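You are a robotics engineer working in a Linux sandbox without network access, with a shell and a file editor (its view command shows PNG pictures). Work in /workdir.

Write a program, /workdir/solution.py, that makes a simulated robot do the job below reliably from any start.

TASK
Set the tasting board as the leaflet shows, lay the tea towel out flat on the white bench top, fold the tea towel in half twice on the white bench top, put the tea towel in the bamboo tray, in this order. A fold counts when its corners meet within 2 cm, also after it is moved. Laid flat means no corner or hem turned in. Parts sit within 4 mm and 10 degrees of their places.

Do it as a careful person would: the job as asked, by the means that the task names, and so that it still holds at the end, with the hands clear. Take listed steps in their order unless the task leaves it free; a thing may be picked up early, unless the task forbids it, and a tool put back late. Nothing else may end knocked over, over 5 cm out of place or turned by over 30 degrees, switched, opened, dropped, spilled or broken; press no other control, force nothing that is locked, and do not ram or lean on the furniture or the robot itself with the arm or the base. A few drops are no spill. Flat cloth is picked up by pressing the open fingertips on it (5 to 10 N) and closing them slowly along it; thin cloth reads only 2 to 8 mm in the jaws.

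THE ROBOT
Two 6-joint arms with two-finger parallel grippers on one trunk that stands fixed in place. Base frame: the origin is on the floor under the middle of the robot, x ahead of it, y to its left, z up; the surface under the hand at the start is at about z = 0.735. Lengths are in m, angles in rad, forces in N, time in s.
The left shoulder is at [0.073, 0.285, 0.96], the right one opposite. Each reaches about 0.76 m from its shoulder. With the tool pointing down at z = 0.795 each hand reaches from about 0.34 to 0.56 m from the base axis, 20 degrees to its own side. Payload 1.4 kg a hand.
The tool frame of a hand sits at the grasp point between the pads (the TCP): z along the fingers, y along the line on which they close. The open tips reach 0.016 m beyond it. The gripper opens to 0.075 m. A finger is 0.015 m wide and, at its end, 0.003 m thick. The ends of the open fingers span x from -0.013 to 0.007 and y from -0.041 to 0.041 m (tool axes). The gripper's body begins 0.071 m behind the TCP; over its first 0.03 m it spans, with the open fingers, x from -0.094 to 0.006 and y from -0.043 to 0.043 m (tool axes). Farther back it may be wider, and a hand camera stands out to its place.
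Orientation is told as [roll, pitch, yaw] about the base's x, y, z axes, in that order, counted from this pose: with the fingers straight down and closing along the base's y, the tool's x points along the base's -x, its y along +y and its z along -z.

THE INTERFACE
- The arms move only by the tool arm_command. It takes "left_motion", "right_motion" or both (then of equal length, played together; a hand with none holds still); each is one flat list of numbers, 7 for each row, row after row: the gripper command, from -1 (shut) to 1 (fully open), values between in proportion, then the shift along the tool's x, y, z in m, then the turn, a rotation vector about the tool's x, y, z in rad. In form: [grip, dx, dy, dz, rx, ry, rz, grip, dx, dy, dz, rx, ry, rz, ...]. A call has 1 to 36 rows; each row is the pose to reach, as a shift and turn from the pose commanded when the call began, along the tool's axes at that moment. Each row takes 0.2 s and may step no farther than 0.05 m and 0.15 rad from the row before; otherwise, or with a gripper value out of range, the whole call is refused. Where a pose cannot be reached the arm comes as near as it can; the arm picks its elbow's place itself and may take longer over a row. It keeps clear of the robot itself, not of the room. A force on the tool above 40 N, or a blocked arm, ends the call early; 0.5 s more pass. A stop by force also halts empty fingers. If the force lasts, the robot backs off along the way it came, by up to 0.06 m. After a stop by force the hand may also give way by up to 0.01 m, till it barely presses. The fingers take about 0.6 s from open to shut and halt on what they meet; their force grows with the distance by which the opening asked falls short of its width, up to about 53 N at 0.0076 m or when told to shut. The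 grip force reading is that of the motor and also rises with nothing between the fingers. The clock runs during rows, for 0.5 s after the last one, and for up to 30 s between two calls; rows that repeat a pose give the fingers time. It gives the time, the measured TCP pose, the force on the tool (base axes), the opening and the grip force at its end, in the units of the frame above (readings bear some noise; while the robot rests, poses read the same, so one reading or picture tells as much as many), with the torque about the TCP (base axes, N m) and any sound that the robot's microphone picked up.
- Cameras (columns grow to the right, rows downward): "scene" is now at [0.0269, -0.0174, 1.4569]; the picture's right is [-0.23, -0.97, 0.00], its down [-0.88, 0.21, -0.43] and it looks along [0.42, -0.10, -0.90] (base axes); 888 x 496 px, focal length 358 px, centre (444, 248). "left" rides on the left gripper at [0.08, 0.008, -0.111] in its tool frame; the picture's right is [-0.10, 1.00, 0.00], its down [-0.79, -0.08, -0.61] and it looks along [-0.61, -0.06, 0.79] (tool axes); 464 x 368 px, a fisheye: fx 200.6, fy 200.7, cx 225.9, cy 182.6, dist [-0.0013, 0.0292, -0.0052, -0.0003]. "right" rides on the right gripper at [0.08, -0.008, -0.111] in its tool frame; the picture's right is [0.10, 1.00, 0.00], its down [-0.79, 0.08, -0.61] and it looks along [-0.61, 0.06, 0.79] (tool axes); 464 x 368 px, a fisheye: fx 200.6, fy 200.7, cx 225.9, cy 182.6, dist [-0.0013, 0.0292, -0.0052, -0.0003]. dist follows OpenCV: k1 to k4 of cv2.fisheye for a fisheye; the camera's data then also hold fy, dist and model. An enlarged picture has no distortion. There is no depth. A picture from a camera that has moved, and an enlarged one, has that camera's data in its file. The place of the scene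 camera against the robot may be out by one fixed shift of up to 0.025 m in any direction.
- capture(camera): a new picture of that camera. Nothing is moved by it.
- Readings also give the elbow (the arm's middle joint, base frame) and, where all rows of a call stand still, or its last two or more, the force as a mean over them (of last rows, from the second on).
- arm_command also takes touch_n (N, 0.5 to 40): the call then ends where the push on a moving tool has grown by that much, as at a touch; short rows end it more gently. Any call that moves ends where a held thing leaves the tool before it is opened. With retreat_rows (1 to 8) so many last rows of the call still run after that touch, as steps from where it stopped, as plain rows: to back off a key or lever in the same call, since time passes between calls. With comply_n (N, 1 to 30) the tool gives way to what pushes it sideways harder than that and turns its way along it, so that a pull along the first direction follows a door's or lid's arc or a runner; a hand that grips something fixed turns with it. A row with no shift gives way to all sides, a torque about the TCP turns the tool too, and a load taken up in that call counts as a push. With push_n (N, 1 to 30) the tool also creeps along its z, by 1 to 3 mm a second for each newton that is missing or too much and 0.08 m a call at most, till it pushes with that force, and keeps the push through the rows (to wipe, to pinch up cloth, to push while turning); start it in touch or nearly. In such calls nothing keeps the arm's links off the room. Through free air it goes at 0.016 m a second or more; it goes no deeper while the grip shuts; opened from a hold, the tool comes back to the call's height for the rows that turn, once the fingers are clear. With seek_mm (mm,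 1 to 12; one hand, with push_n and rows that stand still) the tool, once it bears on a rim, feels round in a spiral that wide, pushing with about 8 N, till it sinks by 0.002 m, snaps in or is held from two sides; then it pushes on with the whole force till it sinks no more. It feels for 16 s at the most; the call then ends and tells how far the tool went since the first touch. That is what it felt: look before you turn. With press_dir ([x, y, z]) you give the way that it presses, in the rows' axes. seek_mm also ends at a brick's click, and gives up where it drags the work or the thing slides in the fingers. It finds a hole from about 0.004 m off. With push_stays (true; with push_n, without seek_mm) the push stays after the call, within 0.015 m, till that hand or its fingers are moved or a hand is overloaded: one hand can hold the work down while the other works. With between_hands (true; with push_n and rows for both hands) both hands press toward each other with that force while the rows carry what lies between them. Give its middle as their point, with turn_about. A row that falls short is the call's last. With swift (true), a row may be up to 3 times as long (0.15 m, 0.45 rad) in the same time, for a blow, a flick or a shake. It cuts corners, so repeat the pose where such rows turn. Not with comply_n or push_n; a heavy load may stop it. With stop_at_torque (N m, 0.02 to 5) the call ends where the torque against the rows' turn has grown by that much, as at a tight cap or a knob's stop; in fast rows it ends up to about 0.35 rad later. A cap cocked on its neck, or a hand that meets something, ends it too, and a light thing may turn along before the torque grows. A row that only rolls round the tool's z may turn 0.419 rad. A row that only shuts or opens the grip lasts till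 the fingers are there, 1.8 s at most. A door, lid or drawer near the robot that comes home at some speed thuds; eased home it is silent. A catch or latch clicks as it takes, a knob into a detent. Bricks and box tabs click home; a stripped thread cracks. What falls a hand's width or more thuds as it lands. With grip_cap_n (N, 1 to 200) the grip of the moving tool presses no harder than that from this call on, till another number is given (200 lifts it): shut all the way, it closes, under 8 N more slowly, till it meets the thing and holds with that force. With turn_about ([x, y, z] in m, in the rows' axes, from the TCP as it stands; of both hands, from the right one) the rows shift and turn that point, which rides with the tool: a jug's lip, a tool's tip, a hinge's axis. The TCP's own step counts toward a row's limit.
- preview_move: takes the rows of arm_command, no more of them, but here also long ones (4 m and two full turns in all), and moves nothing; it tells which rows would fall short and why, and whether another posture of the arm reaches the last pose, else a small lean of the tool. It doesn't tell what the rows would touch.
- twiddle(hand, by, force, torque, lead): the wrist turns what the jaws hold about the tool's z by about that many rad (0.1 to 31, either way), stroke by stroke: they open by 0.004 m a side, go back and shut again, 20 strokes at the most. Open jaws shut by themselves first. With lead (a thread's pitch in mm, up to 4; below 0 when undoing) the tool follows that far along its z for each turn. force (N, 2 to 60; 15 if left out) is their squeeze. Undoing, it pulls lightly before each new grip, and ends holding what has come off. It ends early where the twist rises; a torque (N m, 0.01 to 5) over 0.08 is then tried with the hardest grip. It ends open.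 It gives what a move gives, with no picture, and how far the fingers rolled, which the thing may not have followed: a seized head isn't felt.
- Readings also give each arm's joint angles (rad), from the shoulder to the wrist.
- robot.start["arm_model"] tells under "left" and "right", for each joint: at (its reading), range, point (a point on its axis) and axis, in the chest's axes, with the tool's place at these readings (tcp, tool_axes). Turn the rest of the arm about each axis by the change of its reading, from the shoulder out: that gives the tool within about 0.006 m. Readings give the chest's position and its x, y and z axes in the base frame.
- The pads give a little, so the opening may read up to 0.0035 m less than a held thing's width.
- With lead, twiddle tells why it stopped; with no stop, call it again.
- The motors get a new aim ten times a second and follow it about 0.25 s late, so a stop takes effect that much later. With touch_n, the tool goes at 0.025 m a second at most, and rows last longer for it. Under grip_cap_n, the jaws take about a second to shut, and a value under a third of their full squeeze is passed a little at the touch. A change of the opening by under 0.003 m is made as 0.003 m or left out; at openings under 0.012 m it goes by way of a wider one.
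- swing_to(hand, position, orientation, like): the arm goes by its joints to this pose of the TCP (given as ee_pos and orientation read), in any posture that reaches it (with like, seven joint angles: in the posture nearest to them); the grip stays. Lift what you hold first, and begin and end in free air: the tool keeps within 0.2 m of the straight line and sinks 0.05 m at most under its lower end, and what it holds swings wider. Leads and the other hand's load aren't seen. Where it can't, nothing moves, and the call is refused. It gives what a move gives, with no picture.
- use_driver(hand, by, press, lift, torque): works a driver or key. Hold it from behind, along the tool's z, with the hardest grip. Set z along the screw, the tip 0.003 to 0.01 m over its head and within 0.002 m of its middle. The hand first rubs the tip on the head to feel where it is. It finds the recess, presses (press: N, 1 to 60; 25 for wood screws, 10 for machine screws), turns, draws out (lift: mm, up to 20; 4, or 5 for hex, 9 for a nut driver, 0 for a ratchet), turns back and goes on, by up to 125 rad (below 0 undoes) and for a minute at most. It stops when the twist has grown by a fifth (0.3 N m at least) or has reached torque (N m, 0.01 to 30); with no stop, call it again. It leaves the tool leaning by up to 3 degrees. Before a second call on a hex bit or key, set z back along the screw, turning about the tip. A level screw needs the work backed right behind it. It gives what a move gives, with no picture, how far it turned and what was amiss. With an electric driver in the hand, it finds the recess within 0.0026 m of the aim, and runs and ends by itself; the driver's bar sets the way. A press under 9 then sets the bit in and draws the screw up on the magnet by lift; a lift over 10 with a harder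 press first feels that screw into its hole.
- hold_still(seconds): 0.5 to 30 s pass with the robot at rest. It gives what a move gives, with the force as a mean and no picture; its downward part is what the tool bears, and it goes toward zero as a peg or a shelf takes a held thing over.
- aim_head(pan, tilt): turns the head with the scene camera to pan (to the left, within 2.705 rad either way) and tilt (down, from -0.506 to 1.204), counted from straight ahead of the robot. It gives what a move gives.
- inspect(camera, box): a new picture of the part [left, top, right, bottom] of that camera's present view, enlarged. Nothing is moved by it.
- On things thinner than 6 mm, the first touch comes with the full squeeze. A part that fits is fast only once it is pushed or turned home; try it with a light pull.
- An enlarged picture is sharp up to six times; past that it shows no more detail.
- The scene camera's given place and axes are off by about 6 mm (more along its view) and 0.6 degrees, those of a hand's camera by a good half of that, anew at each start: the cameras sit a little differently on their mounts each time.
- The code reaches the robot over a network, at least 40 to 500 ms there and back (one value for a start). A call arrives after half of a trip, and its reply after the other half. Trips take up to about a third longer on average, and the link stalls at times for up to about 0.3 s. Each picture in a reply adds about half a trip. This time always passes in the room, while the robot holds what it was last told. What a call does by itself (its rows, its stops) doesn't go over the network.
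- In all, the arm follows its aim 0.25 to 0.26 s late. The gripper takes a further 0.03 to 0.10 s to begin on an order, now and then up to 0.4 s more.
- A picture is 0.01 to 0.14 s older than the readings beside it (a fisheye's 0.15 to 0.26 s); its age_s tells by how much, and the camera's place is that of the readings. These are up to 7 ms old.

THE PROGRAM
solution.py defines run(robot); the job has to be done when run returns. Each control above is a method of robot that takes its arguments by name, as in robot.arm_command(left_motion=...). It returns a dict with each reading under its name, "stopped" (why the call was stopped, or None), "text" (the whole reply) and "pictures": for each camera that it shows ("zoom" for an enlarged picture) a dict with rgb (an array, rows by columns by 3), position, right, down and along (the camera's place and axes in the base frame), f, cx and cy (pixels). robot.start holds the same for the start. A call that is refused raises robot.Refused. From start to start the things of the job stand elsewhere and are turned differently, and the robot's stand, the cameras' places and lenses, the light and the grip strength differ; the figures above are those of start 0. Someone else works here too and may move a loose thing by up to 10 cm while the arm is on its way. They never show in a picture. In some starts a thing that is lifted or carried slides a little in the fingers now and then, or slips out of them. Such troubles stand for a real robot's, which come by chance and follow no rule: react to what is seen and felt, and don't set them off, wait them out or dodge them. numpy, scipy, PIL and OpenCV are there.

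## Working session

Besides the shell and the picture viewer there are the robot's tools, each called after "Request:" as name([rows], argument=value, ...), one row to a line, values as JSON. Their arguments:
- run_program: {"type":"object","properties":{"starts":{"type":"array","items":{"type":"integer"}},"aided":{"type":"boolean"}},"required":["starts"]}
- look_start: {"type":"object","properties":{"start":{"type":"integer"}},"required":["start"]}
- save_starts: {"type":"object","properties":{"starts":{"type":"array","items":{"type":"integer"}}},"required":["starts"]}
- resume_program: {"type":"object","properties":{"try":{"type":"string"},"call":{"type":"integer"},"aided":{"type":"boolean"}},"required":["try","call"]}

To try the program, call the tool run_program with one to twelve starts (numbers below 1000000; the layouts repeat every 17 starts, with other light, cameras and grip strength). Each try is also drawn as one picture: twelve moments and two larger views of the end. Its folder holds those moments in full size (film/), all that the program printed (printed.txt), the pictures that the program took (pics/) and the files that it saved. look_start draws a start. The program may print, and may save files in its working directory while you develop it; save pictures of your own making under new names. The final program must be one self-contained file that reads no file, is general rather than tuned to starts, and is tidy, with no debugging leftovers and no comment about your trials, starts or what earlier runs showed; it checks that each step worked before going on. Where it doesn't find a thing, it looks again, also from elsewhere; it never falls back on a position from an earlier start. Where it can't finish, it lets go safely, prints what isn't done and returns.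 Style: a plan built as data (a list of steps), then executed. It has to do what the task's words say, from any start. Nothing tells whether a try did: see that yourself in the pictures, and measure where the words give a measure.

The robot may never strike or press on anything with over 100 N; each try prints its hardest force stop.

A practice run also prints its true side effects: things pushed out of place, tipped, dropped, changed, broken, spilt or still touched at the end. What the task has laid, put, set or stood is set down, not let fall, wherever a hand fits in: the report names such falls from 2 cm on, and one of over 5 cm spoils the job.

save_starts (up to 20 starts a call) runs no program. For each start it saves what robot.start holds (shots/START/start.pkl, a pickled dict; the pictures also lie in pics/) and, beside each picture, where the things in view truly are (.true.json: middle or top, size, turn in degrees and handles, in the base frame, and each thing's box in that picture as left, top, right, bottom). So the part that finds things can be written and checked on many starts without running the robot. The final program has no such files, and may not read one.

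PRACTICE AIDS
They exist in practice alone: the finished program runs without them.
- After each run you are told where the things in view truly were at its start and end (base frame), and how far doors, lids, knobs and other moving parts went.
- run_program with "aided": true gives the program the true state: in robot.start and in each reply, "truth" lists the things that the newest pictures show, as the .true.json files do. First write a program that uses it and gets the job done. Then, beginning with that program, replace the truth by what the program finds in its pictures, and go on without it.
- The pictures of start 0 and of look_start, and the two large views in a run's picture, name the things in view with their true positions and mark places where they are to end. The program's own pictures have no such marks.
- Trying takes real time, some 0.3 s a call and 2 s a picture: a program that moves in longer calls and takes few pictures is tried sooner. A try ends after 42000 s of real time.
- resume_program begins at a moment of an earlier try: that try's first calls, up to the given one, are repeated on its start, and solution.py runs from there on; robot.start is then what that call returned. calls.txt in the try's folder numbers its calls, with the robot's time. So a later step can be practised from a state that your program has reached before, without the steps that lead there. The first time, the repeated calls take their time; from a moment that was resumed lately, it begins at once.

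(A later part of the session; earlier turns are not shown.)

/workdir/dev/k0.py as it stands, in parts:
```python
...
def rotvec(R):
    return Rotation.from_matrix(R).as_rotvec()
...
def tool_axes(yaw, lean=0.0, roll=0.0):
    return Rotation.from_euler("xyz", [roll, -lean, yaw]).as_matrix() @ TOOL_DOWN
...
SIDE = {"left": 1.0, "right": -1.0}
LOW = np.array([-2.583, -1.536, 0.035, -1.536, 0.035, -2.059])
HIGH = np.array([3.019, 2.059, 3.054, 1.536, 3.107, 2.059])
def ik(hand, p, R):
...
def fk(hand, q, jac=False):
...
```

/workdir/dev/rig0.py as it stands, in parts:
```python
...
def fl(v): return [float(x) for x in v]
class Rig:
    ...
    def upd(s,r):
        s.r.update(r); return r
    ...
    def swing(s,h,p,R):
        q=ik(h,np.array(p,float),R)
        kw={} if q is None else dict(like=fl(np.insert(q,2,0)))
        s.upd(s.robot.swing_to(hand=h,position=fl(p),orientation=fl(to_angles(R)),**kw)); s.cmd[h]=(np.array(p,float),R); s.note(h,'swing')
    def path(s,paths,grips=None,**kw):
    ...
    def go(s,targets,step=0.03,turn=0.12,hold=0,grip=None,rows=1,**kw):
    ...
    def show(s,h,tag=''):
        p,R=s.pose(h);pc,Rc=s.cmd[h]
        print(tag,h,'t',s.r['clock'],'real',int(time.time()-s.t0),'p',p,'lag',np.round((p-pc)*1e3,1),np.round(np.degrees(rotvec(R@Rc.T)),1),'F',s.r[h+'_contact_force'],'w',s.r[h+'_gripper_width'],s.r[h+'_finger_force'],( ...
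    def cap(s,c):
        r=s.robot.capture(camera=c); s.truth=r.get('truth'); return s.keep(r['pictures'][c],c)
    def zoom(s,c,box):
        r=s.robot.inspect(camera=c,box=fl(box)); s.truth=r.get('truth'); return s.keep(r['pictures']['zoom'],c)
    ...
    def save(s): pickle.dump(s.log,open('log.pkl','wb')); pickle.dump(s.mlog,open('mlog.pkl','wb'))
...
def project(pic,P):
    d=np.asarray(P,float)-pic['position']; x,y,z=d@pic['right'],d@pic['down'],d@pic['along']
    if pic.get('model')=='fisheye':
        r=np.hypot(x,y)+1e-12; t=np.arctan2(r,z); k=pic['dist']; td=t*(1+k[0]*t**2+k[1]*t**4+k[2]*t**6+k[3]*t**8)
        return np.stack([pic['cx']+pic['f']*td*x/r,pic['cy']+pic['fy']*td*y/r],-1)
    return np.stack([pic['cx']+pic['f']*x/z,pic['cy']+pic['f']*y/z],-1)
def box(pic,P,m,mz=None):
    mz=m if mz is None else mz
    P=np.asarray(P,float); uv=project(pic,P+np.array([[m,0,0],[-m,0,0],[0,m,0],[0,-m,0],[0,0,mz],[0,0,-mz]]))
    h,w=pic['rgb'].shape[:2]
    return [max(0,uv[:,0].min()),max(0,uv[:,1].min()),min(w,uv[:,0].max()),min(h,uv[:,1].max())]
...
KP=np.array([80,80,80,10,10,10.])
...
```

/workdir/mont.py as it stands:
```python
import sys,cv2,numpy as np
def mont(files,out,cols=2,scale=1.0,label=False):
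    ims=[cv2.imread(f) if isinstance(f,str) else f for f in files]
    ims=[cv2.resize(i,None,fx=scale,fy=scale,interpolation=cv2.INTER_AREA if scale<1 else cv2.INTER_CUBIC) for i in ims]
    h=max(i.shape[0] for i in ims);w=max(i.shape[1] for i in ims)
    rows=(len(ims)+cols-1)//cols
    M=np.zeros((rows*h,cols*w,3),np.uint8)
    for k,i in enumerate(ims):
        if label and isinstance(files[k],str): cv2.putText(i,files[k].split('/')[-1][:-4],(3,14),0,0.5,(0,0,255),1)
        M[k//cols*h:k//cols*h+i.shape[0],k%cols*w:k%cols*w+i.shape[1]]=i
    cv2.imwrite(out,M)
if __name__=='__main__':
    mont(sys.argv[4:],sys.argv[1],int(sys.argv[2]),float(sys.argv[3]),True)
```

View /workdir/pics/a.png

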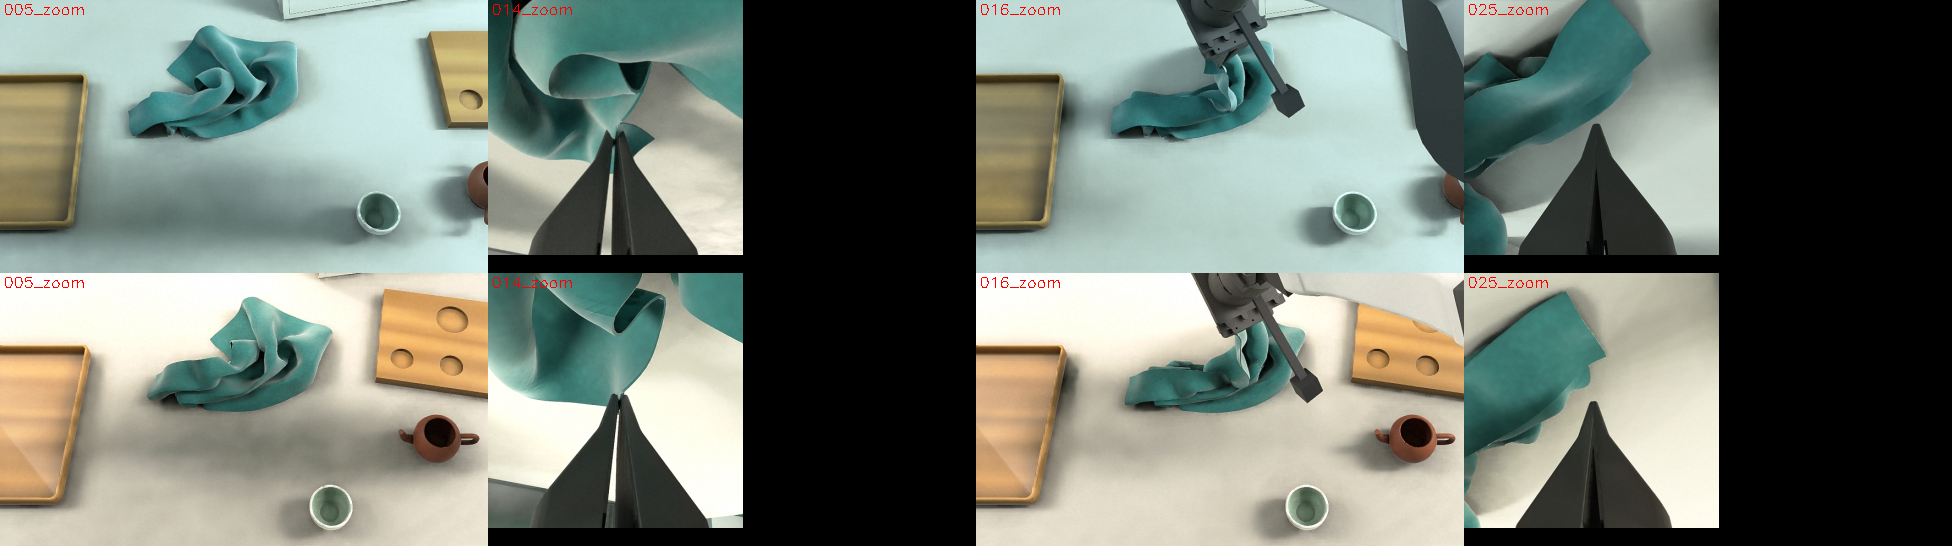

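```bash
cd /workdir; cat > dev/fitk.py <<'EOF'
import sys; sys.path.insert(0,'/workdir/dev')
from rig0 import *
import glob
D=[];T=[]
for f in sys.argv[1:]:
    for m in pickle.load(open(f,'rb')):
        qc=ik(m['h'],*m['cmd']); qm=ik(m['h'],*m['pose'])
        if qc is None or qm is None or m['kind']=='stop' or np.linalg.norm(m['cmd'][0]-m['pose'][0])>0.04: continue
        J=fk(m['h'],qm,True); D.append(qm-qc); T.append(J.T@np.r_[m['F'],m['M']])
D=np.array(D);T=np.array(T)
for j in range(6):
    k=np.median((T[:,j]/D[:,j])[abs(D[:,j])>np.median(abs(D[:,j]))])
    print(j,'k',round(k,1),'res',np.round(np.median(abs(T[:,j]-k*D[:,j])),3),'dq mrad pct',np.round(np.percentile(D[:,j]*1e3,[10,25,50,75,90]),1))
EOF
python3 dev/fitk.py runs/006_start{9,10}/mlog.pkl
python3 -c "
import pickle,numpy as np
p=pickle.load(open('shots/0/start.pkl','rb'))['pictures']['scene']
for uv in ((222,380),(648,281),(720,421)):
  d=p['along']+p['right']*(uv[0]-444)/p['f']+p['down']*(uv[1]-248)/p['f']
  print([np.round(p['position']+d*(z-p['position'][2])/d[2],3) for z in (0.80,0.83,0.86)])
p=pickle.load(open('shots/8/start.pkl','rb'))['pictures']['scene']
for uv in ((311,737-496),(214,844-496)):
  d=p['along']+p['right']*(uv[0]-444)/p['f']+p['down']*(uv[1]-248)/p['f']
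  print([np.round(p['position']+d*(z-p['position'][2])/d[2],3) for z in (0.80,0.83,0.86)])
"
cat > solution.py <<'EOF'
import sys; sys.path.insert(0,'/workdir/dev')
from rig0 import *
def run(robot):
    g=Rig(robot); h='right'
    g.swing('left',[0.2,0.6,0.95],tool_axes(0.6))
    g.swing(h,[0.36,-0.2,0.93],tool_axes(0))
    def probe(tag,a,b,R,via=None):
        p0,R0=g.cmd[h]; a=np.array(a,float);b=np.array(b,float); rows=[]; P=list(np.linspace(a,b,34)); P=[via or a]+P
        for p in P: rows+=[1,*(R0.T@(np.array(p)-p0)),*rotvec(R0.T@R)]
        t=robot.preview_move(right_motion=fl(rows))['text']; m=re.search(r'\(row (\d+): (.*?); short by ([\d.]+)',t)
        print(tag,(np.round(P[int(m.group(1))-1],3),m.group(2)[-14:],m.group(3)) if m else 'free')
    probe('tips down',[0.12,-0.1,0.92],[0.12,-0.1,0.82],tool_axes(0.8))
    probe('tips back',[0.28,-0.1,0.80],[0.15,-0.1,0.80],tool_axes(0.8))
    probe('tips back low',[0.28,-0.1,0.755],[0.12,-0.1,0.755],tool_axes(0.0))
    probe('tips back low yaw',[0.28,-0.1,0.755],[0.12,-0.1,0.755],tool_axes(1.57))
    probe('tips side',[0.10,-0.6,0.80],[0.10,-0.4,0.80],tool_axes(-1.57),via=[0.3,-0.55,0.9])
    probe('tips side2',[0.10,-0.6,0.755],[0.10,-0.4,0.755],tool_axes(0),via=[0.3,-0.55,0.9])
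    for l in (0.1,0.2,0.3,0.4,0.5,0.6,0.7):
        probe(f'cam back {l}',[0.38,-0.15,0.752],[0.2,-0.15,0.752],tool_axes(0,l))
    for l in (0.3,0.6):
        probe(f'cam down {l}',[0.26,-0.15,0.88],[0.26,-0.15,0.74],tool_axes(0,l))
    probe('base',[0.3,-0.3,0.88],[0.16,-0.3,0.88],tool_axes(0))
    probe('base y',[0.16,-0.1,0.88],[0.16,-0.3,0.88],tool_axes(0))
    g.swing('left',[0.40,0.1,0.85],tool_axes(0))
    probe('hands',[0.4,-0.2,0.85],[0.4,0.05,0.85],tool_axes(0))
    probe('hands yaw',[0.4,-0.2,0.85],[0.4,0.05,0.85],tool_axes(0.6,0.3))
    g.swing('left',[0.40,0.1,0.85],tool_axes(-0.6,0.3))
    probe('hands yaw2',[0.4,-0.2,0.85],[0.4,0.08,0.85],tool_axes(0.6,0.3))
    g.swing('left',[0.40,0.1,0.85],tool_axes(-0.6,0.5))
    probe('hands yaw3',[0.4,-0.2,0.85],[0.4,0.08,0.85],tool_axes(0.6,0.5))
    g.swing('left',[0.40,0.1,0.85],tool_axes(-0.0,0.5))
    probe('hands lean',[0.4,-0.2,0.85],[0.4,0.08,0.85],tool_axes(0.0,0.5))
    g.swing('left',[0.40,0.1,0.85],tool_axes(-1.3,0.5))
    probe('hands facing',[0.4,-0.2,0.85],[0.4,0.09,0.85],tool_axes(1.3,0.5))
    g.swing(h,[0.42,-0.15,0.88],tool_axes(1.3,0.9)); g.swing('left',[0.42,0.16,0.85],tool_axes(0,0)); g.cap('right')
    g.swing('left',[0.42,0.16,0.85],tool_axes(-1.57,0)); g.cap('right'); g.save()
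EOF
```

```text
0 k 5.0 res 0.184 dq mrad pct [-10.6  -7.3  -2.1   2.8  10.3]
1 k 15.9 res 0.763 dq mrad pct [-88.  -41.  -15.6   2.2  13.1]
2 k 2.1 res 1.043 dq mrad pct [-25.4 -12.2   8.5  32.5 113.8]
3 k -0.1 res 0.355 dq mrad pct [-99.9  -8.4   0.9  17.6  41.2]
4 k -2.1 res 0.093 dq mrad pct [-9.6 -5.4 -3.   3.5  6.7]
5 k 1.4 res 0.057 dq mrad pct [-5.6 -3.2  5.  11.8 19.5]
[array([0.177, 0.341, 0.8  ]), array([0.17 , 0.325, 0.83 ]), array([0.163, 0.308, 0.86 ])]
[array([ 0.173, -0.461,  0.8  ]), array([ 0.166, -0.44 ,  0.83 ]), array([ 0.16, -0.42,  0.86])]
[array([-0.079, -0.46 ,  0.8  ]), array([-0.075, -0.44 ,  0.83 ]), array([-0.07, -0.42,  0.86])]
[array([0.171, 0.451, 0.8  ]), array([0.164, 0.432, 0.83 ]), array([0.157, 0.414, 0.86 ])]
[array([-0.083,  0.455,  0.8  ]), array([-0.078,  0.437,  0.83 ]), array([-0.074,  0.418,  0.86 ])]
```

Request:
run_program(starts=[2], aided=true)

```text
start 2: the program ran to its end; ended at 17 s after 35 calls; force stops 0; side effects: none; picture: runs/007_start2/film.png
truly, at the start (base frame, m): tasting board middle [0.577, -0.36, 0.743], turned -93.0 degrees; clay teapot middle [0.409, -0.286, 0.759], turned -109.0 degrees; teapot lid middle [0.44, -0.147, 0.748], turned -139.0 degrees; tasting cup middle [0.323, -0.537, 0.752], turned 159.0 degrees; tasting cup middle [0.362, -0.068, 0.752], turned 98.0 degrees; tasting cup middle [0.331, -0.423, 0.752], turned 111.0 degrees; tea towel middle [0.494, 0.007, 0.749], its own corners [[0.49, 0.129, 0.736], [0.442, 0.027, 0.736], [0.551, -0.079, 0.736], [0.539, 0.075, 0.736]], 31% lying open; white bench top top [0.62, -0.01, 0.735], turned -90.0 degrees; bamboo tray top [0.46, 0.325, 0.739], turned -90.0 degrees; bamboo tray middle [0.46, 0.325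, 0.746], turned -90.0 degrees
truly, at the end (base frame, m): tasting board middle [0.577, -0.36, 0.743], turned -93.0 degrees; clay teapot middle [0.409, -0.286, 0.759], turned -109.0 degrees; teapot lid middle [0.44, -0.147, 0.748], turned -139.0 degrees; tasting cup middle [0.323, -0.537, 0.752], turned 159.0 degrees; tasting cup middle [0.362, -0.068, 0.752], turned 98.0 degrees; tasting cup middle [0.331, -0.423, 0.752], turned 111.0 degrees; tea towel middle [0.494, 0.007, 0.749], its own corners [[0.49, 0.129, 0.736], [0.442, 0.027, 0.736], [0.551, -0.079, 0.736], [0.539, 0.075, 0.736]], 31% lying open; white bench top top [0.62, -0.01, 0.735], turned -90.0 degrees; bamboo tray top [0.46, 0.325, 0.739], turned -90.0 degrees; bamboo tray middle [0.46, 0.325, 0.746], turned -90.0 degrees; leaflet middle [0.798, -0.333, 0.868], turned -97.0 degrees
tips down (array([ 0.12 , -0.1  ,  0.872]), "e robot's body", '0.005')
tips back (array([ 0.209, -0.1  ,  0.8  ]), "e robot's body", '0.005')
tips back low (array([ 0.164, -0.1  ,  0.755]), "e robot's body", '0.007')
tips back low yaw (array([ 0.222, -0.1  ,  0.755]), "e robot's body", '0.006')
tips side (array([ 0.1  , -0.442,  0.8  ]), "e robot's body", '0.009')
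tips side2 (array([ 0.1  , -0.491,  0.755]), "e robot's body", '0.007')
cam back 0.1 (array([ 0.265, -0.15 ,  0.752]), "e robot's body", '0.006')
cam back 0.2 (array([ 0.282, -0.15 ,  0.752]), "e robot's body", '0.007')
cam back 0.3 (array([ 0.293, -0.15 ,  0.752]), "e robot's body", '0.006')
cam back 0.4 (array([ 0.298, -0.15 ,  0.752]), "e robot's body", '0.008')
cam back 0.5 (array([ 0.309, -0.15 ,  0.752]), "e robot's body", '0.003')
cam back 0.6 (array([ 0.315, -0.15 ,  0.752]), "e robot's body", '0.003')
cam back 0.7 (array([ 0.315, -0.15 ,  0.752]), "e robot's body", '0.004')
cam down 0.3 (array([ 0.26 , -0.15 ,  0.778]), "e robot's body", '0.007')
cam down 0.6 (array([ 0.26 , -0.15 ,  0.816]), "e robot's body", '0.007')
base (array([ 0.215, -0.3  ,  0.88 ]), "e robot's body", '0.006')
base y (array([ 0.16 , -0.239,  0.88 ]), "e robot's body", '0.009')
hands (array([ 0.4  , -0.033,  0.85 ]), ' the other arm', '0.009')
hands yaw (array([ 0.4  , -0.011,  0.85 ]), ' the other arm', '0.008')
hands yaw2 (array([ 0.4 , -0.03,  0.85]), ' the other arm', '0.007')
hands yaw3 (array([0.4  , 0.012, 0.85 ]), ' the other arm', '0.008')
hands lean (array([ 0.4  , -0.039,  0.85 ]), ' the other arm', '0.009')
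hands facing (array([0.4  , 0.046, 0.85 ]), ' the other arm', '0.006')
```

```bash
cd /workdir; cat > dev/collect1.py <<'EOF'
import sys; sys.path.insert(0,'/workdir/dev')
from rig0 import *
import io,contextlib
def run(robot):
    g=Rig(robot)
    with open('out.txt','w') as f, contextlib.redirect_stdout(f):
        try: main(g,robot)
        finally: g.save()
def main(g,robot):
    rng=np.random.default_rng(int(abs(g.r['left_ee_pos'][0])*1e4))
    g.upd(robot.aim_head(pan=0,tilt=1.05))
    g.swing('left',[0.06,0.56,0.97],tool_axes(1.5))
    g.swing('right',[0.06,-0.56,0.97],tool_axes(-1.5))
    p=g.cap('scene'); T=list(g.truth)
    for t in T:
        m={'tea towel':0.15,'tasting board':0.14,'bamboo tray':0.16,'clay teapot':0.06,'teapot lid':0.06,'tasting cup':0.06}.get(t['name'])
        if m and 'centre' in t:
            try: g.zoom('scene',box(p,t['centre'],m,0.02))
            except robot.Refused as e: print(e)
    B=np.array([t for t in T if t['name']=='tasting board'][0]['centre'])
    h='right' if B[1]<0 else 'left'; S=np.array([0.06,0.3*SIDE[h],0]); d=B-S; az=np.arctan2(d[1],d[0])
    first=True
    for k in range(40):
        R=tool_axes(az+rng.uniform(-0.8,0.8),rng.uniform(0.05,0.6)); P=np.r_[B[:2]+rng.uniform(-0.05,0.05,2),rng.uniform(0.82,0.87)]
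        q=ik(h,P,R)
        if q is None or q[2]<0.7 or (q>HIGH-0.05).any() or (q<LOW+0.05).any(): continue
        if first: g.swing(h,np.r_[0.75*P[:2]+0.25*S[:2],0.92],R); first=False
        g.go({h:(P,R)}); g.show(h)
        pic=g.cap(h); g.zoom(h,box(pic,B,0.12,0.01))
        for j in range(4):
            g.go({h:(g.cmd[h][0]+rng.normal(0,0.003,3),R)})
        if len(g.log)>16: break
EOF
cp dev/collect1.py solution.py
```

```text
(no output)
```

Request:
run_program(starts=[17,18,19,20,22,24,25,28,30,32,33,27], aided=true)

```text
start 17: the program ran to its end; ended at 57 s after 47 calls; force stops 0; side effects: none; picture: runs/008_start17/film.png
truly, at the start (base frame, m): tasting board middle [0.426, -0.411, 0.743], turned -80.0 degrees; clay teapot middle [0.303, -0.228, 0.759], turned -94.0 degrees; teapot lid middle [0.256, -0.652, 0.748], turned 47.0 degrees; tasting cup middle [0.224, -0.519, 0.752], turned -142.0 degrees; tasting cup middle [0.268, -0.352, 0.752], turned -75.0 degrees; tasting cup middle [0.375, -0.608, 0.752], turned 158.0 degrees; tea towel middle [0.457, -0.099, 0.75], its own corners [[0.465, 0.023, 0.736], [0.414, -0.08, 0.736], [0.498, -0.199, 0.736], [0.527, -0.047, 0.736]], 32% lying open; white bench top top [0.52, -0.11, 0.735], turned -90.0 degrees; bamboo tray top [0.36, 0.225, 0.739], turned -90.0 degrees; bamboo tray middle [0.36, 0.225, 0.746], turned -90.0 degrees; dosing cup middle [0.37, -0.95, 0.754], turned -90.0 degrees
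truly, at the end (base frame, m): tasting board middle [0.426, -0.411, 0.743], turned -80.0 degrees; clay teapot middle [0.303, -0.228, 0.759], turned -94.0 degrees; teapot lid middle [0.256, -0.652, 0.748], turned 47.0 degrees; tasting cup middle [0.224, -0.519, 0.752], turned -142.0 degrees; tasting cup middle [0.268, -0.352, 0.752], turned -75.0 degrees; tasting cup middle [0.375, -0.608, 0.752], turned 158.0 degrees; tea towel middle [0.457, -0.099, 0.75], its own corners [[0.465, 0.023, 0.736], [0.414, -0.08, 0.736], [0.498, -0.199, 0.736], [0.527, -0.047, 0.736]], 32% lying open; white bench top top [0.52, -0.11, 0.735], turned -90.0 degrees; bamboo tray top [0.36, 0.225, 0.739], turned -90.0 degrees; leaflet middle [0.71, -0.391, 0.868], turned -101.0 degrees

start 18: the program ran to its end; ended at 38 s after 47 calls; force stops 0; side effects: none; picture: runs/008_start18/film.png
truly, at the start (base frame, m): tasting board middle [0.475, -0.364, 0.743], turned -85.0 degrees; clay teapot middle [0.29, -0.153, 0.759], turned 73.0 degrees; teapot lid middle [0.228, -0.459, 0.748], turned -110.0 degrees; tasting cup middle [0.267, -0.269, 0.752], turned -102.0 degrees; tasting cup middle [0.339, -0.586, 0.752], turned 37.0 degrees; tasting cup middle [0.316, -0.412, 0.752], turned 160.0 degrees; tea towel middle [0.433, -0.137, 0.75], its own corners [[0.47, -0.029, 0.736], [0.407, -0.106, 0.736], [0.47, -0.221, 0.736], [0.481, -0.086, 0.736]], 33% lying open; white bench top top [0.52, -0.11, 0.735], turned -90.0 degrees; bamboo tray top [0.36, 0.225, 0.739], turned -90.0 degrees; bamboo tray middle [0.36, 0.225, 0.746], turned -90.0 degrees
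truly, at the end (base frame, m): tasting board middle [0.475, -0.364, 0.743], turned -85.0 degrees; clay teapot middle [0.29, -0.153, 0.759], turned 73.0 degrees; teapot lid middle [0.228, -0.459, 0.748], turned -110.0 degrees; tasting cup middle [0.267, -0.269, 0.752], turned -102.0 degrees; tasting cup middle [0.339, -0.586, 0.752], turned 37.0 degrees; tasting cup middle [0.316, -0.412, 0.752], turned 160.0 degrees; tea towel middle [0.433, -0.137, 0.75], its own corners [[0.47, -0.029, 0.736], [0.407, -0.106, 0.736], [0.47, -0.221, 0.736], [0.481, -0.086, 0.736]], 33% lying open; white bench top top [0.52, -0.11, 0.735], turned -90.0 degrees; bamboo tray top [0.36, 0.225, 0.739], turned -90.0 degrees; leaflet middle [0.714, -0.387, 0.868], turned -91.0 degrees

start 19: the program ran to its end; ended at 39 s after 47 calls; force stops 0; side effects: none; picture: runs/008_start19/film.png
truly, at the start (base frame, m): tasting board middle [0.577, -0.36, 0.743], turned -93.0 degrees; clay teapot middle [0.409, -0.286, 0.759], turned -109.0 degrees; teapot lid middle [0.44, -0.147, 0.748], turned -139.0 degrees; tasting cup middle [0.323, -0.537, 0.752], turned 159.0 degrees; tasting cup middle [0.362, -0.068, 0.752], turned 98.0 degrees; tasting cup middle [0.331, -0.423, 0.752], turned 111.0 degrees; tea towel middle [0.494, 0.007, 0.749], its own corners [[0.49, 0.129, 0.736], [0.442, 0.027, 0.736], [0.551, -0.079, 0.736], [0.539, 0.075, 0.736]], 31% lying open; white bench top top [0.62, -0.01, 0.735], turned -90.0 degrees; bamboo tray top [0.46, 0.325, 0.739], turned -90.0 degrees; bamboo tray middle [0.46, 0.325, 0.746], turned -90.0 degrees; dosing cup middle [0.47, -0.85, 0.754], turned -90.0 degrees; dosing cup middle [0.54, -0.86, 0.754], turned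 -90.0 degrees
truly, at the end (base frame, m): tasting board middle [0.577, -0.36, 0.743], turned -93.0 degrees; clay teapot middle [0.409, -0.286, 0.759], turned -109.0 degrees; teapot lid middle [0.44, -0.147, 0.748], turned -139.0 degrees; tasting cup middle [0.323, -0.537, 0.752], turned 159.0 degrees; tasting cup middle [0.362, -0.068, 0.752], turned 98.0 degrees; tasting cup middle [0.331, -0.423, 0.752], turned 111.0 degrees; tea towel middle [0.494, 0.007, 0.749], its own corners [[0.49, 0.129, 0.736], [0.442, 0.027, 0.736], [0.551, -0.079, 0.736], [0.539, 0.075, 0.736]], 31% lying open; white bench top top [0.62, -0.01, 0.735], turned -90.0 degrees; bamboo tray top [0.46, 0.325, 0.739], turned -90.0 degrees; leaflet middle [0.798, -0.333, 0.868], turned -97.0 degrees

start 20: the program ran to its end; ended at 40 s after 47 calls; force stops 0; side effects: none; picture: runs/008_start20/film.png
truly, at the start (base frame, m): tasting board middle [0.556, -0.256, 0.743], turned -97.0 degrees; clay teapot middle [0.399, -0.103, 0.759], turned -90.0 degrees; teapot lid middle [0.383, -0.39, 0.748], turned -79.0 degrees; tasting cup middle [0.397, -0.281, 0.752], turned -70.0 degrees; tasting cup middle [0.313, -0.231, 0.752], turned -104.0 degrees; tasting cup middle [0.338, -0.504, 0.752], turned 117.0 degrees; tea towel middle [0.555, 0.071, 0.749], its own corners [[0.573, 0.199, 0.736], [0.509, 0.095, 0.736], [0.577, -0.025, 0.736], [0.617, 0.094, 0.736]], 35% lying open; white bench top top [0.62, 0.04, 0.735], turned -90.0 degrees; bamboo tray top [0.46, 0.375, 0.739], turned -90.0 degrees; bamboo tray middle [0.46, 0.375, 0.746], turned -90.0 degrees
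truly, at the end (base frame, m): tasting board middle [0.556, -0.256, 0.743], turned -97.0 degrees; clay teapot middle [0.399, -0.103, 0.759], turned -90.0 degrees; teapot lid middle [0.383, -0.39, 0.748], turned -79.0 degrees; tasting cup middle [0.397, -0.281, 0.752], turned -70.0 degrees; tasting cup middle [0.313, -0.231, 0.752], turned -104.0 degrees; tasting cup middle [0.338, -0.504, 0.752], turned 117.0 degrees; tea towel middle [0.555, 0.071, 0.749], its own corners [[0.573, 0.199, 0.736], [0.509, 0.095, 0.736], [0.577, -0.025, 0.736], [0.617, 0.094, 0.736]], 35% lying open; white bench top top [0.62, 0.04, 0.735], turned -90.0 degrees; bamboo tray top [0.46, 0.375, 0.739], turned -90.0 degrees; leaflet middle [0.802, -0.309, 0.868], turned -94.0 degrees

start 22: the program ran to its end; ended at 31 s after 41 calls; force stops 0; side effects: none; picture: runs/008_start22/film.png
truly, at the start (base frame, m): tasting board middle [0.454, -0.219, 0.743], turned -92.0 degrees; clay teapot middle [0.318, -0.077, 0.759], turned 92.0 degrees; teapot lid middle [0.326, -0.301, 0.748], turned -109.0 degrees; tasting cup middle [0.21, -0.14, 0.752], turned -38.0 degrees; tasting cup middle [0.381, -0.417, 0.752], turned 83.0 degrees; tasting cup middle [0.228, -0.303, 0.752], turned -11.0 degrees; tea towel middle [0.467, 0.081, 0.751], its own corners [[0.465, 0.196, 0.736], [0.419, 0.104, 0.736], [0.512, -0.022, 0.736], [0.537, 0.136, 0.736]], 30% lying open; white bench top top [0.52, 0.09, 0.735], turned -90.0 degrees; bamboo tray top [0.36, 0.425, 0.739], turned -90.0 degrees; bamboo tray middle [0.36, 0.425, 0.746], turned -90.0 degrees
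truly, at the end (base frame, m): tasting board middle [0.454, -0.219, 0.743], turned -92.0 degrees; clay teapot middle [0.318, -0.077, 0.759], turned 92.0 degrees; teapot lid middle [0.326, -0.301, 0.748], turned -109.0 degrees; tasting cup middle [0.21, -0.14, 0.752], turned -38.0 degrees; tasting cup middle [0.381, -0.417, 0.752], turned 83.0 degrees; tasting cup middle [0.228, -0.303, 0.752], turned -11.0 degrees; tea towel middle [0.467, 0.081, 0.751], its own corners [[0.465, 0.196, 0.736], [0.419, 0.104, 0.736], [0.512, -0.022, 0.736], [0.537, 0.136, 0.736]], 30% lying open; white bench top top [0.52, 0.09, 0.735], turned -90.0 degrees; bamboo tray top [0.36, 0.425, 0.739], turned -90.0 degrees; leaflet middle [0.699, -0.237, 0.868], turned -90.0 degrees; bamboo tray middle [0.36, 0.425, 0.746], turned -90.0 degrees

start 24: the program ran to its end; ended at 35 s after 47 calls; force stops 0; side effects: none; picture: runs/008_start24/film.png
truly, at the start (base frame, m): tasting board middle [0.464, -0.47, 0.743], turned -76.0 degrees; clay teapot middle [0.354, -0.272, 0.759], turned -110.0 degrees; teapot lid middle [0.306, -0.45, 0.748], turned 131.0 degrees; tasting cup middle [0.225, -0.311, 0.752], turned 73.0 degrees; tasting cup middle [0.226, -0.413, 0.752], turned -117.0 degrees; tasting cup middle [0.227, -0.514, 0.752], turned -15.0 degrees; tea towel middle [0.388, -0.131, 0.75], its own corners [[0.363, -0.009, 0.736], [0.356, -0.121, 0.736], [0.439, -0.196, 0.736], [0.44, -0.088, 0.736]], 33% lying open; white bench top top [0.52, -0.06, 0.735], turned -90.0 degrees; bamboo tray top [0.36, 0.275, 0.739], turned -90.0 degrees; bamboo tray middle [0.36, 0.275, 0.746], turned -90.0 degrees; dosing cup middle [0.37, -0.9, 0.754], turned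 -90.0 degrees; dosing cup middle [0.44, -0.91, 0.754], turned -90.0 degrees; dosing cup middle [0.365, -0.97, 0.754], turned -90.0 degrees
truly, at the end (base frame, m): tasting board middle [0.464, -0.47, 0.743], turned -76.0 degrees; clay teapot middle [0.354, -0.272, 0.759], turned -110.0 degrees; teapot lid middle [0.306, -0.45, 0.748], turned 131.0 degrees; tasting cup middle [0.225, -0.311, 0.752], turned 73.0 degrees; tasting cup middle [0.226, -0.413, 0.752], turned -117.0 degrees; tasting cup middle [0.227, -0.514, 0.752], turned -15.0 degrees; tea towel middle [0.388, -0.131, 0.75], its own corners [[0.363, -0.009, 0.736], [0.356, -0.121, 0.736], [0.439, -0.196, 0.736], [0.44, -0.088, 0.736]], 33% lying open; white bench top top [0.52, -0.06, 0.735], turned -90.0 degrees; bamboo tray top [0.36, 0.275, 0.739], turned -90.0 degrees; leaflet middle [0.735, -0.417, 0.868], turned -82.0 degrees

start 25: the program ran to its end; ended at 34 s after 41 calls; force stops 0; side effects: none; picture: runs/008_start25/film.png
truly, at the start (base frame, m): tasting board middle [0.62, 0.11, 0.743], turned -58.0 degrees; clay teapot middle [0.519, -0.022, 0.759], turned 124.0 degrees; teapot lid middle [0.42, 0.125, 0.748], turned -44.0 degrees; tasting cup middle [0.316, 0.131, 0.752], turned -54.0 degrees; tasting cup middle [0.521, -0.156, 0.752], turned -31.0 degrees; tasting cup middle [0.638, -0.141, 0.752], turned 149.0 degrees; tea towel middle [0.447, 0.288, 0.749], its own corners [[0.36, 0.384, 0.736], [0.408, 0.284, 0.736], [0.549, 0.249, 0.736], [0.493, 0.379, 0.736]], 32% lying open; white bench top top [0.445, 0.361, 0.735], turned -45.0 degrees; bamboo tray top [0.095, 0.484, 0.739], turned -45.0 degrees; bamboo tray middle [0.095, 0.484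, 0.746], turned -45.0 degrees
truly, at the end (base frame, m): tasting board middle [0.62, 0.11, 0.743], turned -58.0 degrees; clay teapot middle [0.519, -0.022, 0.759], turned 124.0 degrees; teapot lid middle [0.42, 0.125, 0.748], turned -44.0 degrees; tasting cup middle [0.316, 0.131, 0.752], turned -54.0 degrees; tasting cup middle [0.521, -0.156, 0.752], turned -31.0 degrees; tasting cup middle [0.638, -0.141, 0.752], turned 149.0 degrees; tea towel middle [0.447, 0.288, 0.749], its own corners [[0.36, 0.384, 0.736], [0.408, 0.284, 0.736], [0.549, 0.249, 0.736], [0.493, 0.379, 0.736]], 32% lying open; leaflet middle [0.802, 0.268, 0.868], turned -48.0 degrees

start 28: the program ran to its end; ended at 31 s after 47 calls; force stops 0; side effects: none; picture: runs/008_start28/film.png
truly, at the start (base frame, m): tasting board middle [0.561, -0.282, 0.743], turned 75.0 degrees; clay teapot middle [0.396, -0.295, 0.759], turned -88.0 degrees; teapot lid middle [0.477, -0.469, 0.748], turned -117.0 degrees; tasting cup middle [0.311, -0.306, 0.752], turned 6.0 degrees; tasting cup middle [0.36, -0.142, 0.752], turned 50.0 degrees; tasting cup middle [0.314, -0.404, 0.752], turned 152.0 degrees; tea towel middle [0.496, 0.007, 0.751], its own corners [[0.495, 0.127, 0.736], [0.472, 0.019, 0.736], [0.547, -0.096, 0.736], [0.538, 0.072, 0.736]], 30% lying open; white bench top top [0.62, -0.01, 0.735], turned -90.0 degrees; bamboo tray top [0.46, 0.325, 0.739], turned -90.0 degrees; bamboo tray middle [0.46, 0.325, 0.746], turned -90.0 degrees
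truly, at the end (base frame, m): tasting board middle [0.561, -0.282, 0.743], turned 75.0 degrees; clay teapot middle [0.396, -0.295, 0.759], turned -88.0 degrees; teapot lid middle [0.477, -0.469, 0.748], turned -117.0 degrees; tasting cup middle [0.311, -0.306, 0.752], turned 6.0 degrees; tasting cup middle [0.36, -0.142, 0.752], turned 50.0 degrees; tasting cup middle [0.314, -0.404, 0.752], turned 152.0 degrees; tea towel middle [0.496, 0.007, 0.751], its own corners [[0.495, 0.127, 0.736], [0.472, 0.019, 0.736], [0.547, -0.096, 0.736], [0.538, 0.072, 0.736]], 30% lying open; white bench top top [0.62, -0.01, 0.735], turned -90.0 degrees; bamboo tray top [0.46, 0.325, 0.739], turned -90.0 degrees; leaflet middle [0.84, -0.305, 0.868], turned -88.0 degrees

start 30: the program ran to its end; ended at 33 s after 47 calls; force stops 0; side effects: none; picture: runs/008_start30/film.png
truly, at the start (base frame, m): tasting board middle [0.572, -0.409, 0.743], turned -86.0 degrees; clay teapot middle [0.427, -0.34, 0.759], turned -73.0 degrees; teapot lid middle [0.442, -0.463, 0.748], turned -80.0 degrees; tasting cup middle [0.347, -0.443, 0.752], turned 82.0 degrees; tasting cup middle [0.413, -0.109, 0.752], turned 161.0 degrees; tasting cup middle [0.429, -0.556, 0.752], turned -171.0 degrees; tea towel middle [0.486, -0.088, 0.75], its own corners [[0.458, 0.033, 0.736], [0.443, -0.075, 0.736], [0.553, -0.178, 0.736], [0.517, -0.034, 0.736]], 31% lying open; white bench top top [0.62, -0.06, 0.735], turned -90.0 degrees; bamboo tray top [0.46, 0.275, 0.739], turned -90.0 degrees; bamboo tray middle [0.46, 0.275, 0.746], turned -90.0 degrees
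truly, at the end (base frame, m): tasting board middle [0.572, -0.409, 0.743], turned -86.0 degrees; clay teapot middle [0.427, -0.34, 0.759], turned -73.0 degrees; teapot lid middle [0.442, -0.463, 0.748], turned -80.0 degrees; tasting cup middle [0.347, -0.443, 0.752], turned 82.0 degrees; tasting cup middle [0.413, -0.109, 0.752], turned 161.0 degrees; tasting cup middle [0.429, -0.556, 0.752], turned -171.0 degrees; tea towel middle [0.486, -0.088, 0.75], its own corners [[0.458, 0.033, 0.736], [0.443, -0.075, 0.736], [0.553, -0.178, 0.736], [0.517, -0.034, 0.736]], 31% lying open; white bench top top [0.62, -0.06, 0.735], turned -90.0 degrees; bamboo tray top [0.46, 0.275, 0.739], turned -90.0 degrees; leaflet middle [0.819, -0.392, 0.868], turned -79.0 degrees

start 32: the program ran to its end; ended at 37 s after 47 calls; force stops 0; side effects: none; picture: runs/008_start32/film.png
truly, at the start (base frame, m): tasting board middle [0.502, -0.309, 0.743], turned -81.0 degrees; clay teapot middle [0.351, -0.274, 0.759], turned -94.0 degrees; teapot lid middle [0.484, -0.516, 0.748], turned 110.0 degrees; tasting cup middle [0.357, -0.09, 0.752], turned 56.0 degrees; tasting cup middle [0.262, -0.293, 0.752], turned -41.0 degrees; tasting cup middle [0.343, -0.388, 0.752], turned -80.0 degrees; tea towel middle [0.411, 0.036, 0.751], its own corners [[0.429, 0.148, 0.737], [0.376, 0.063, 0.736], [0.457, -0.059, 0.736], [0.489, 0.076, 0.742]], 25% lying open; white bench top top [0.57, -0.01, 0.735], turned -90.0 degrees; bamboo tray top [0.41, 0.325, 0.739], turned -90.0 degrees; bamboo tray middle [0.41, 0.325, 0.746], turned -90.0 degrees; leaflet middle [0.754, -0.287, 0.868], turned -89.0 degrees
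truly, at the end (base frame, m): tasting board middle [0.528, -0.226, 0.743], turned -81.0 degrees; clay teapot middle [0.351, -0.274, 0.759], turned -94.0 degrees; teapot lid middle [0.484, -0.516, 0.748], turned 110.0 degrees; tasting cup middle [0.357, -0.09, 0.752], turned 56.0 degrees; tasting cup middle [0.262, -0.293, 0.752], turned -41.0 degrees; tasting cup middle [0.343, -0.388, 0.752], turned -80.0 degrees; tea towel middle [0.411, 0.036, 0.751], its own corners [[0.429, 0.148, 0.737], [0.376, 0.063, 0.736], [0.457, -0.059, 0.736], [0.489, 0.076, 0.742]], 25% lying open; white bench top top [0.57, -0.01, 0.735], turned -90.0 degrees; bamboo tray top [0.41, 0.325, 0.739], turned -90.0 degrees; leaflet middle [0.754, -0.287, 0.868], turned -89.0 degrees

start 33: the program crashed; ended at 0 s after 1 calls; force stops 0; side effects: none; picture: runs/008_start33/film.png
truly, at the start (base frame, m): tasting board middle [0.452, -0.4, 0.743], turned -78.0 degrees; clay teapot middle [0.449, -0.223, 0.759], turned -156.0 degrees; teapot lid middle [0.289, -0.421, 0.748], turned 96.0 degrees; tasting cup middle [0.29, -0.345, 0.752], turned 76.0 degrees; tasting cup middle [0.331, -0.065, 0.752], turned 4.0 degrees; tasting cup middle [0.312, -0.242, 0.752], turned -174.0 degrees; tea towel middle [0.437, 0.017, 0.75], its own corners [[0.392, 0.132, 0.736], [0.387, 0.024, 0.736], [0.512, -0.058, 0.736], [0.51, 0.089, 0.736]], 34% lying open; white bench top top [0.57, -0.01, 0.735], turned -90.0 degrees; bamboo tray top [0.41, 0.325, 0.739], turned -90.0 degrees; bamboo tray middle [0.41, 0.325, 0.746], turned -90.0 degrees; leaflet middle [0.743, -0.266, 0.868], turned -103.0 degrees
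truly, at the end (base frame, m): tasting board middle [0.452, -0.4, 0.743], turned -78.0 degrees; clay teapot middle [0.449, -0.223, 0.759], turned -156.0 degrees; teapot lid middle [0.289, -0.421, 0.748], turned 96.0 degrees; tasting cup middle [0.29, -0.345, 0.752], turned 76.0 degrees; tasting cup middle [0.331, -0.065, 0.752], turned 4.0 degrees; tasting cup middle [0.312, -0.242, 0.752], turned -174.0 degrees; tea towel middle [0.437, 0.017, 0.75], its own corners [[0.392, 0.132, 0.736], [0.387, 0.024, 0.736], [0.512, -0.058, 0.736], [0.51, 0.089, 0.736]], 34% lying open; white bench top top [0.57, -0.01, 0.735], turned -90.0 degrees; bamboo tray top [0.41, 0.325, 0.739], turned -90.0 degrees; bamboo tray middle [0.41, 0.325, 0.746], turned -90.0 degrees; leaflet middle [0.743, -0.266, 0.868], turned -103.0 degrees
Traceback (most recent call last):
  File "solution.py", line 7, in run
    try: main(g,robot)
         ~~~~^^^^^^^^^
  File "solution.py", line 11, in main
    g.upd(robot.aim_head(pan=0,tilt=1.05))
          ~~~~~~~~~~~~~~^^^^^^^^^^^^^^^^^
Refused: no such method

start 27: the program ran to its end; ended at 42 s after 41 calls; force stops 0; side effects: none; picture: runs/008_start27/film.png
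truly, at the start (base frame, m): tasting board middle [0.477, -0.236, 0.743], turned -99.0 degrees; clay teapot middle [0.327, -0.193, 0.759], turned -92.0 degrees; teapot lid middle [0.239, -0.316, 0.748], turned 21.0 degrees; tasting cup middle [0.242, -0.056, 0.752], turned 104.0 degrees; tasting cup middle [0.327, -0.492, 0.752], turned -169.0 degrees; tasting cup middle [0.228, -0.466, 0.752], turned 19.0 degrees; tea towel middle [0.439, 0.057, 0.751], its own corners [[0.431, 0.173, 0.736], [0.421, 0.066, 0.736], [0.491, -0.022, 0.736], [0.488, 0.104, 0.736]], 30% lying open; white bench top top [0.52, 0.04, 0.735], turned -90.0 degrees; bamboo tray top [0.36, 0.375, 0.739], turned -90.0 degrees; dosing cup middle [0.37, -0.8, 0.754], turned -90.0 degrees; bamboo tray middle [0.36, 0.375, 0.746], turned -90.0 degrees; dosing cup middle [0.44, -0.81, 0.754], turned -90.0 degrees; dosing cup middle [0.51, -0.81, 0.754], turned -90.0 degrees; dosing cup middle [0.365, -0.87, 0.754], turned -90.0 degrees; dosing cup middle [0.58, -0.81, 0.754], turned -90.0 degrees
truly, at the end (base frame, m): tasting board middle [0.477, -0.236, 0.743], turned -99.0 degrees; clay teapot middle [0.327, -0.193, 0.759], turned -92.0 degrees; teapot lid middle [0.239, -0.316, 0.748], turned 21.0 degrees; tasting cup middle [0.242, -0.056, 0.752], turned 104.0 degrees; tasting cup middle [0.327, -0.492, 0.752], turned -169.0 degrees; tasting cup middle [0.228, -0.466, 0.752], turned 19.0 degrees; tea towel middle [0.439, 0.057, 0.751], its own corners [[0.431, 0.173, 0.736], [0.421, 0.066, 0.736], [0.491, -0.022, 0.736], [0.488, 0.104, 0.736]], 30% lying open; white bench top top [0.52, 0.04, 0.735], turned -90.0 degrees; bamboo tray top [0.36, 0.375, 0.739], turned -90.0 degrees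; leaflet middle [0.723, -0.246, 0.868], turned -81.0 degrees; bamboo tray middle [0.36, 0.375, 0.746], turned -90.0 degrees
```

```bash
cd /workdir
python3 - <<'EOF'
import pickle,glob,cv2,numpy as np
from mont import mont
ims=[];full=[]
for d in sorted(glob.glob('runs/008_*')):
    L=pickle.load(open(d+'/log.pkl','rb'))
    if not L: continue
    T=[t for t in L[0]['truth'] if 'centre' in t and t['name'] in('tea towel','tasting board','bamboo tray','clay teapot','teapot lid','tasting cup')]
    k=[t['name'] for t in T].index('tea towel')
    import sys; sys.path.insert(0,'dev')
    from rig0 import project
    p=L[1+k]['pic']; im=p['rgb'][...,::-1].copy()
    for j,uv in enumerate(project(p,T[k]['own_corners'])): cv2.putText(im,str(j),(int(uv[0]),int(uv[1])),0,0.8,(0,0,255),2)
    ims.append(im[:,100:790]); full.append(L[0]['pic']['rgb'][...,::-1].copy())
mont(ims+[cv2.resize(full[6],(690,386))],'pics/a.png',4,0.7)
EOF
python3 dev/fitk.py runs/008_*/mlog.pkl
```

```text
0 k 33.7 res 0.172 dq mrad pct [-5.4 -3.7  0.3  3.4  5.3]
1 k -22.8 res 0.374 dq mrad pct [-17.3 -11.3   2.2  13.1  17.5]
2 k 93.6 res 0.545 dq mrad pct [-10.8  -6.6   0.6  11.3  17.9]
3 k -69.1 res 0.684 dq mrad pct [-12.5  -7.6  -1.5   4.5   8.4]
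4 k -0.7 res 0.081 dq mrad pct [-8.6 -6.1  1.1  6.3  8.2]
5 k 5.4 res 0.054 dq mrad pct [-9.2 -6.8 -0.4  6.1  8.6]
```

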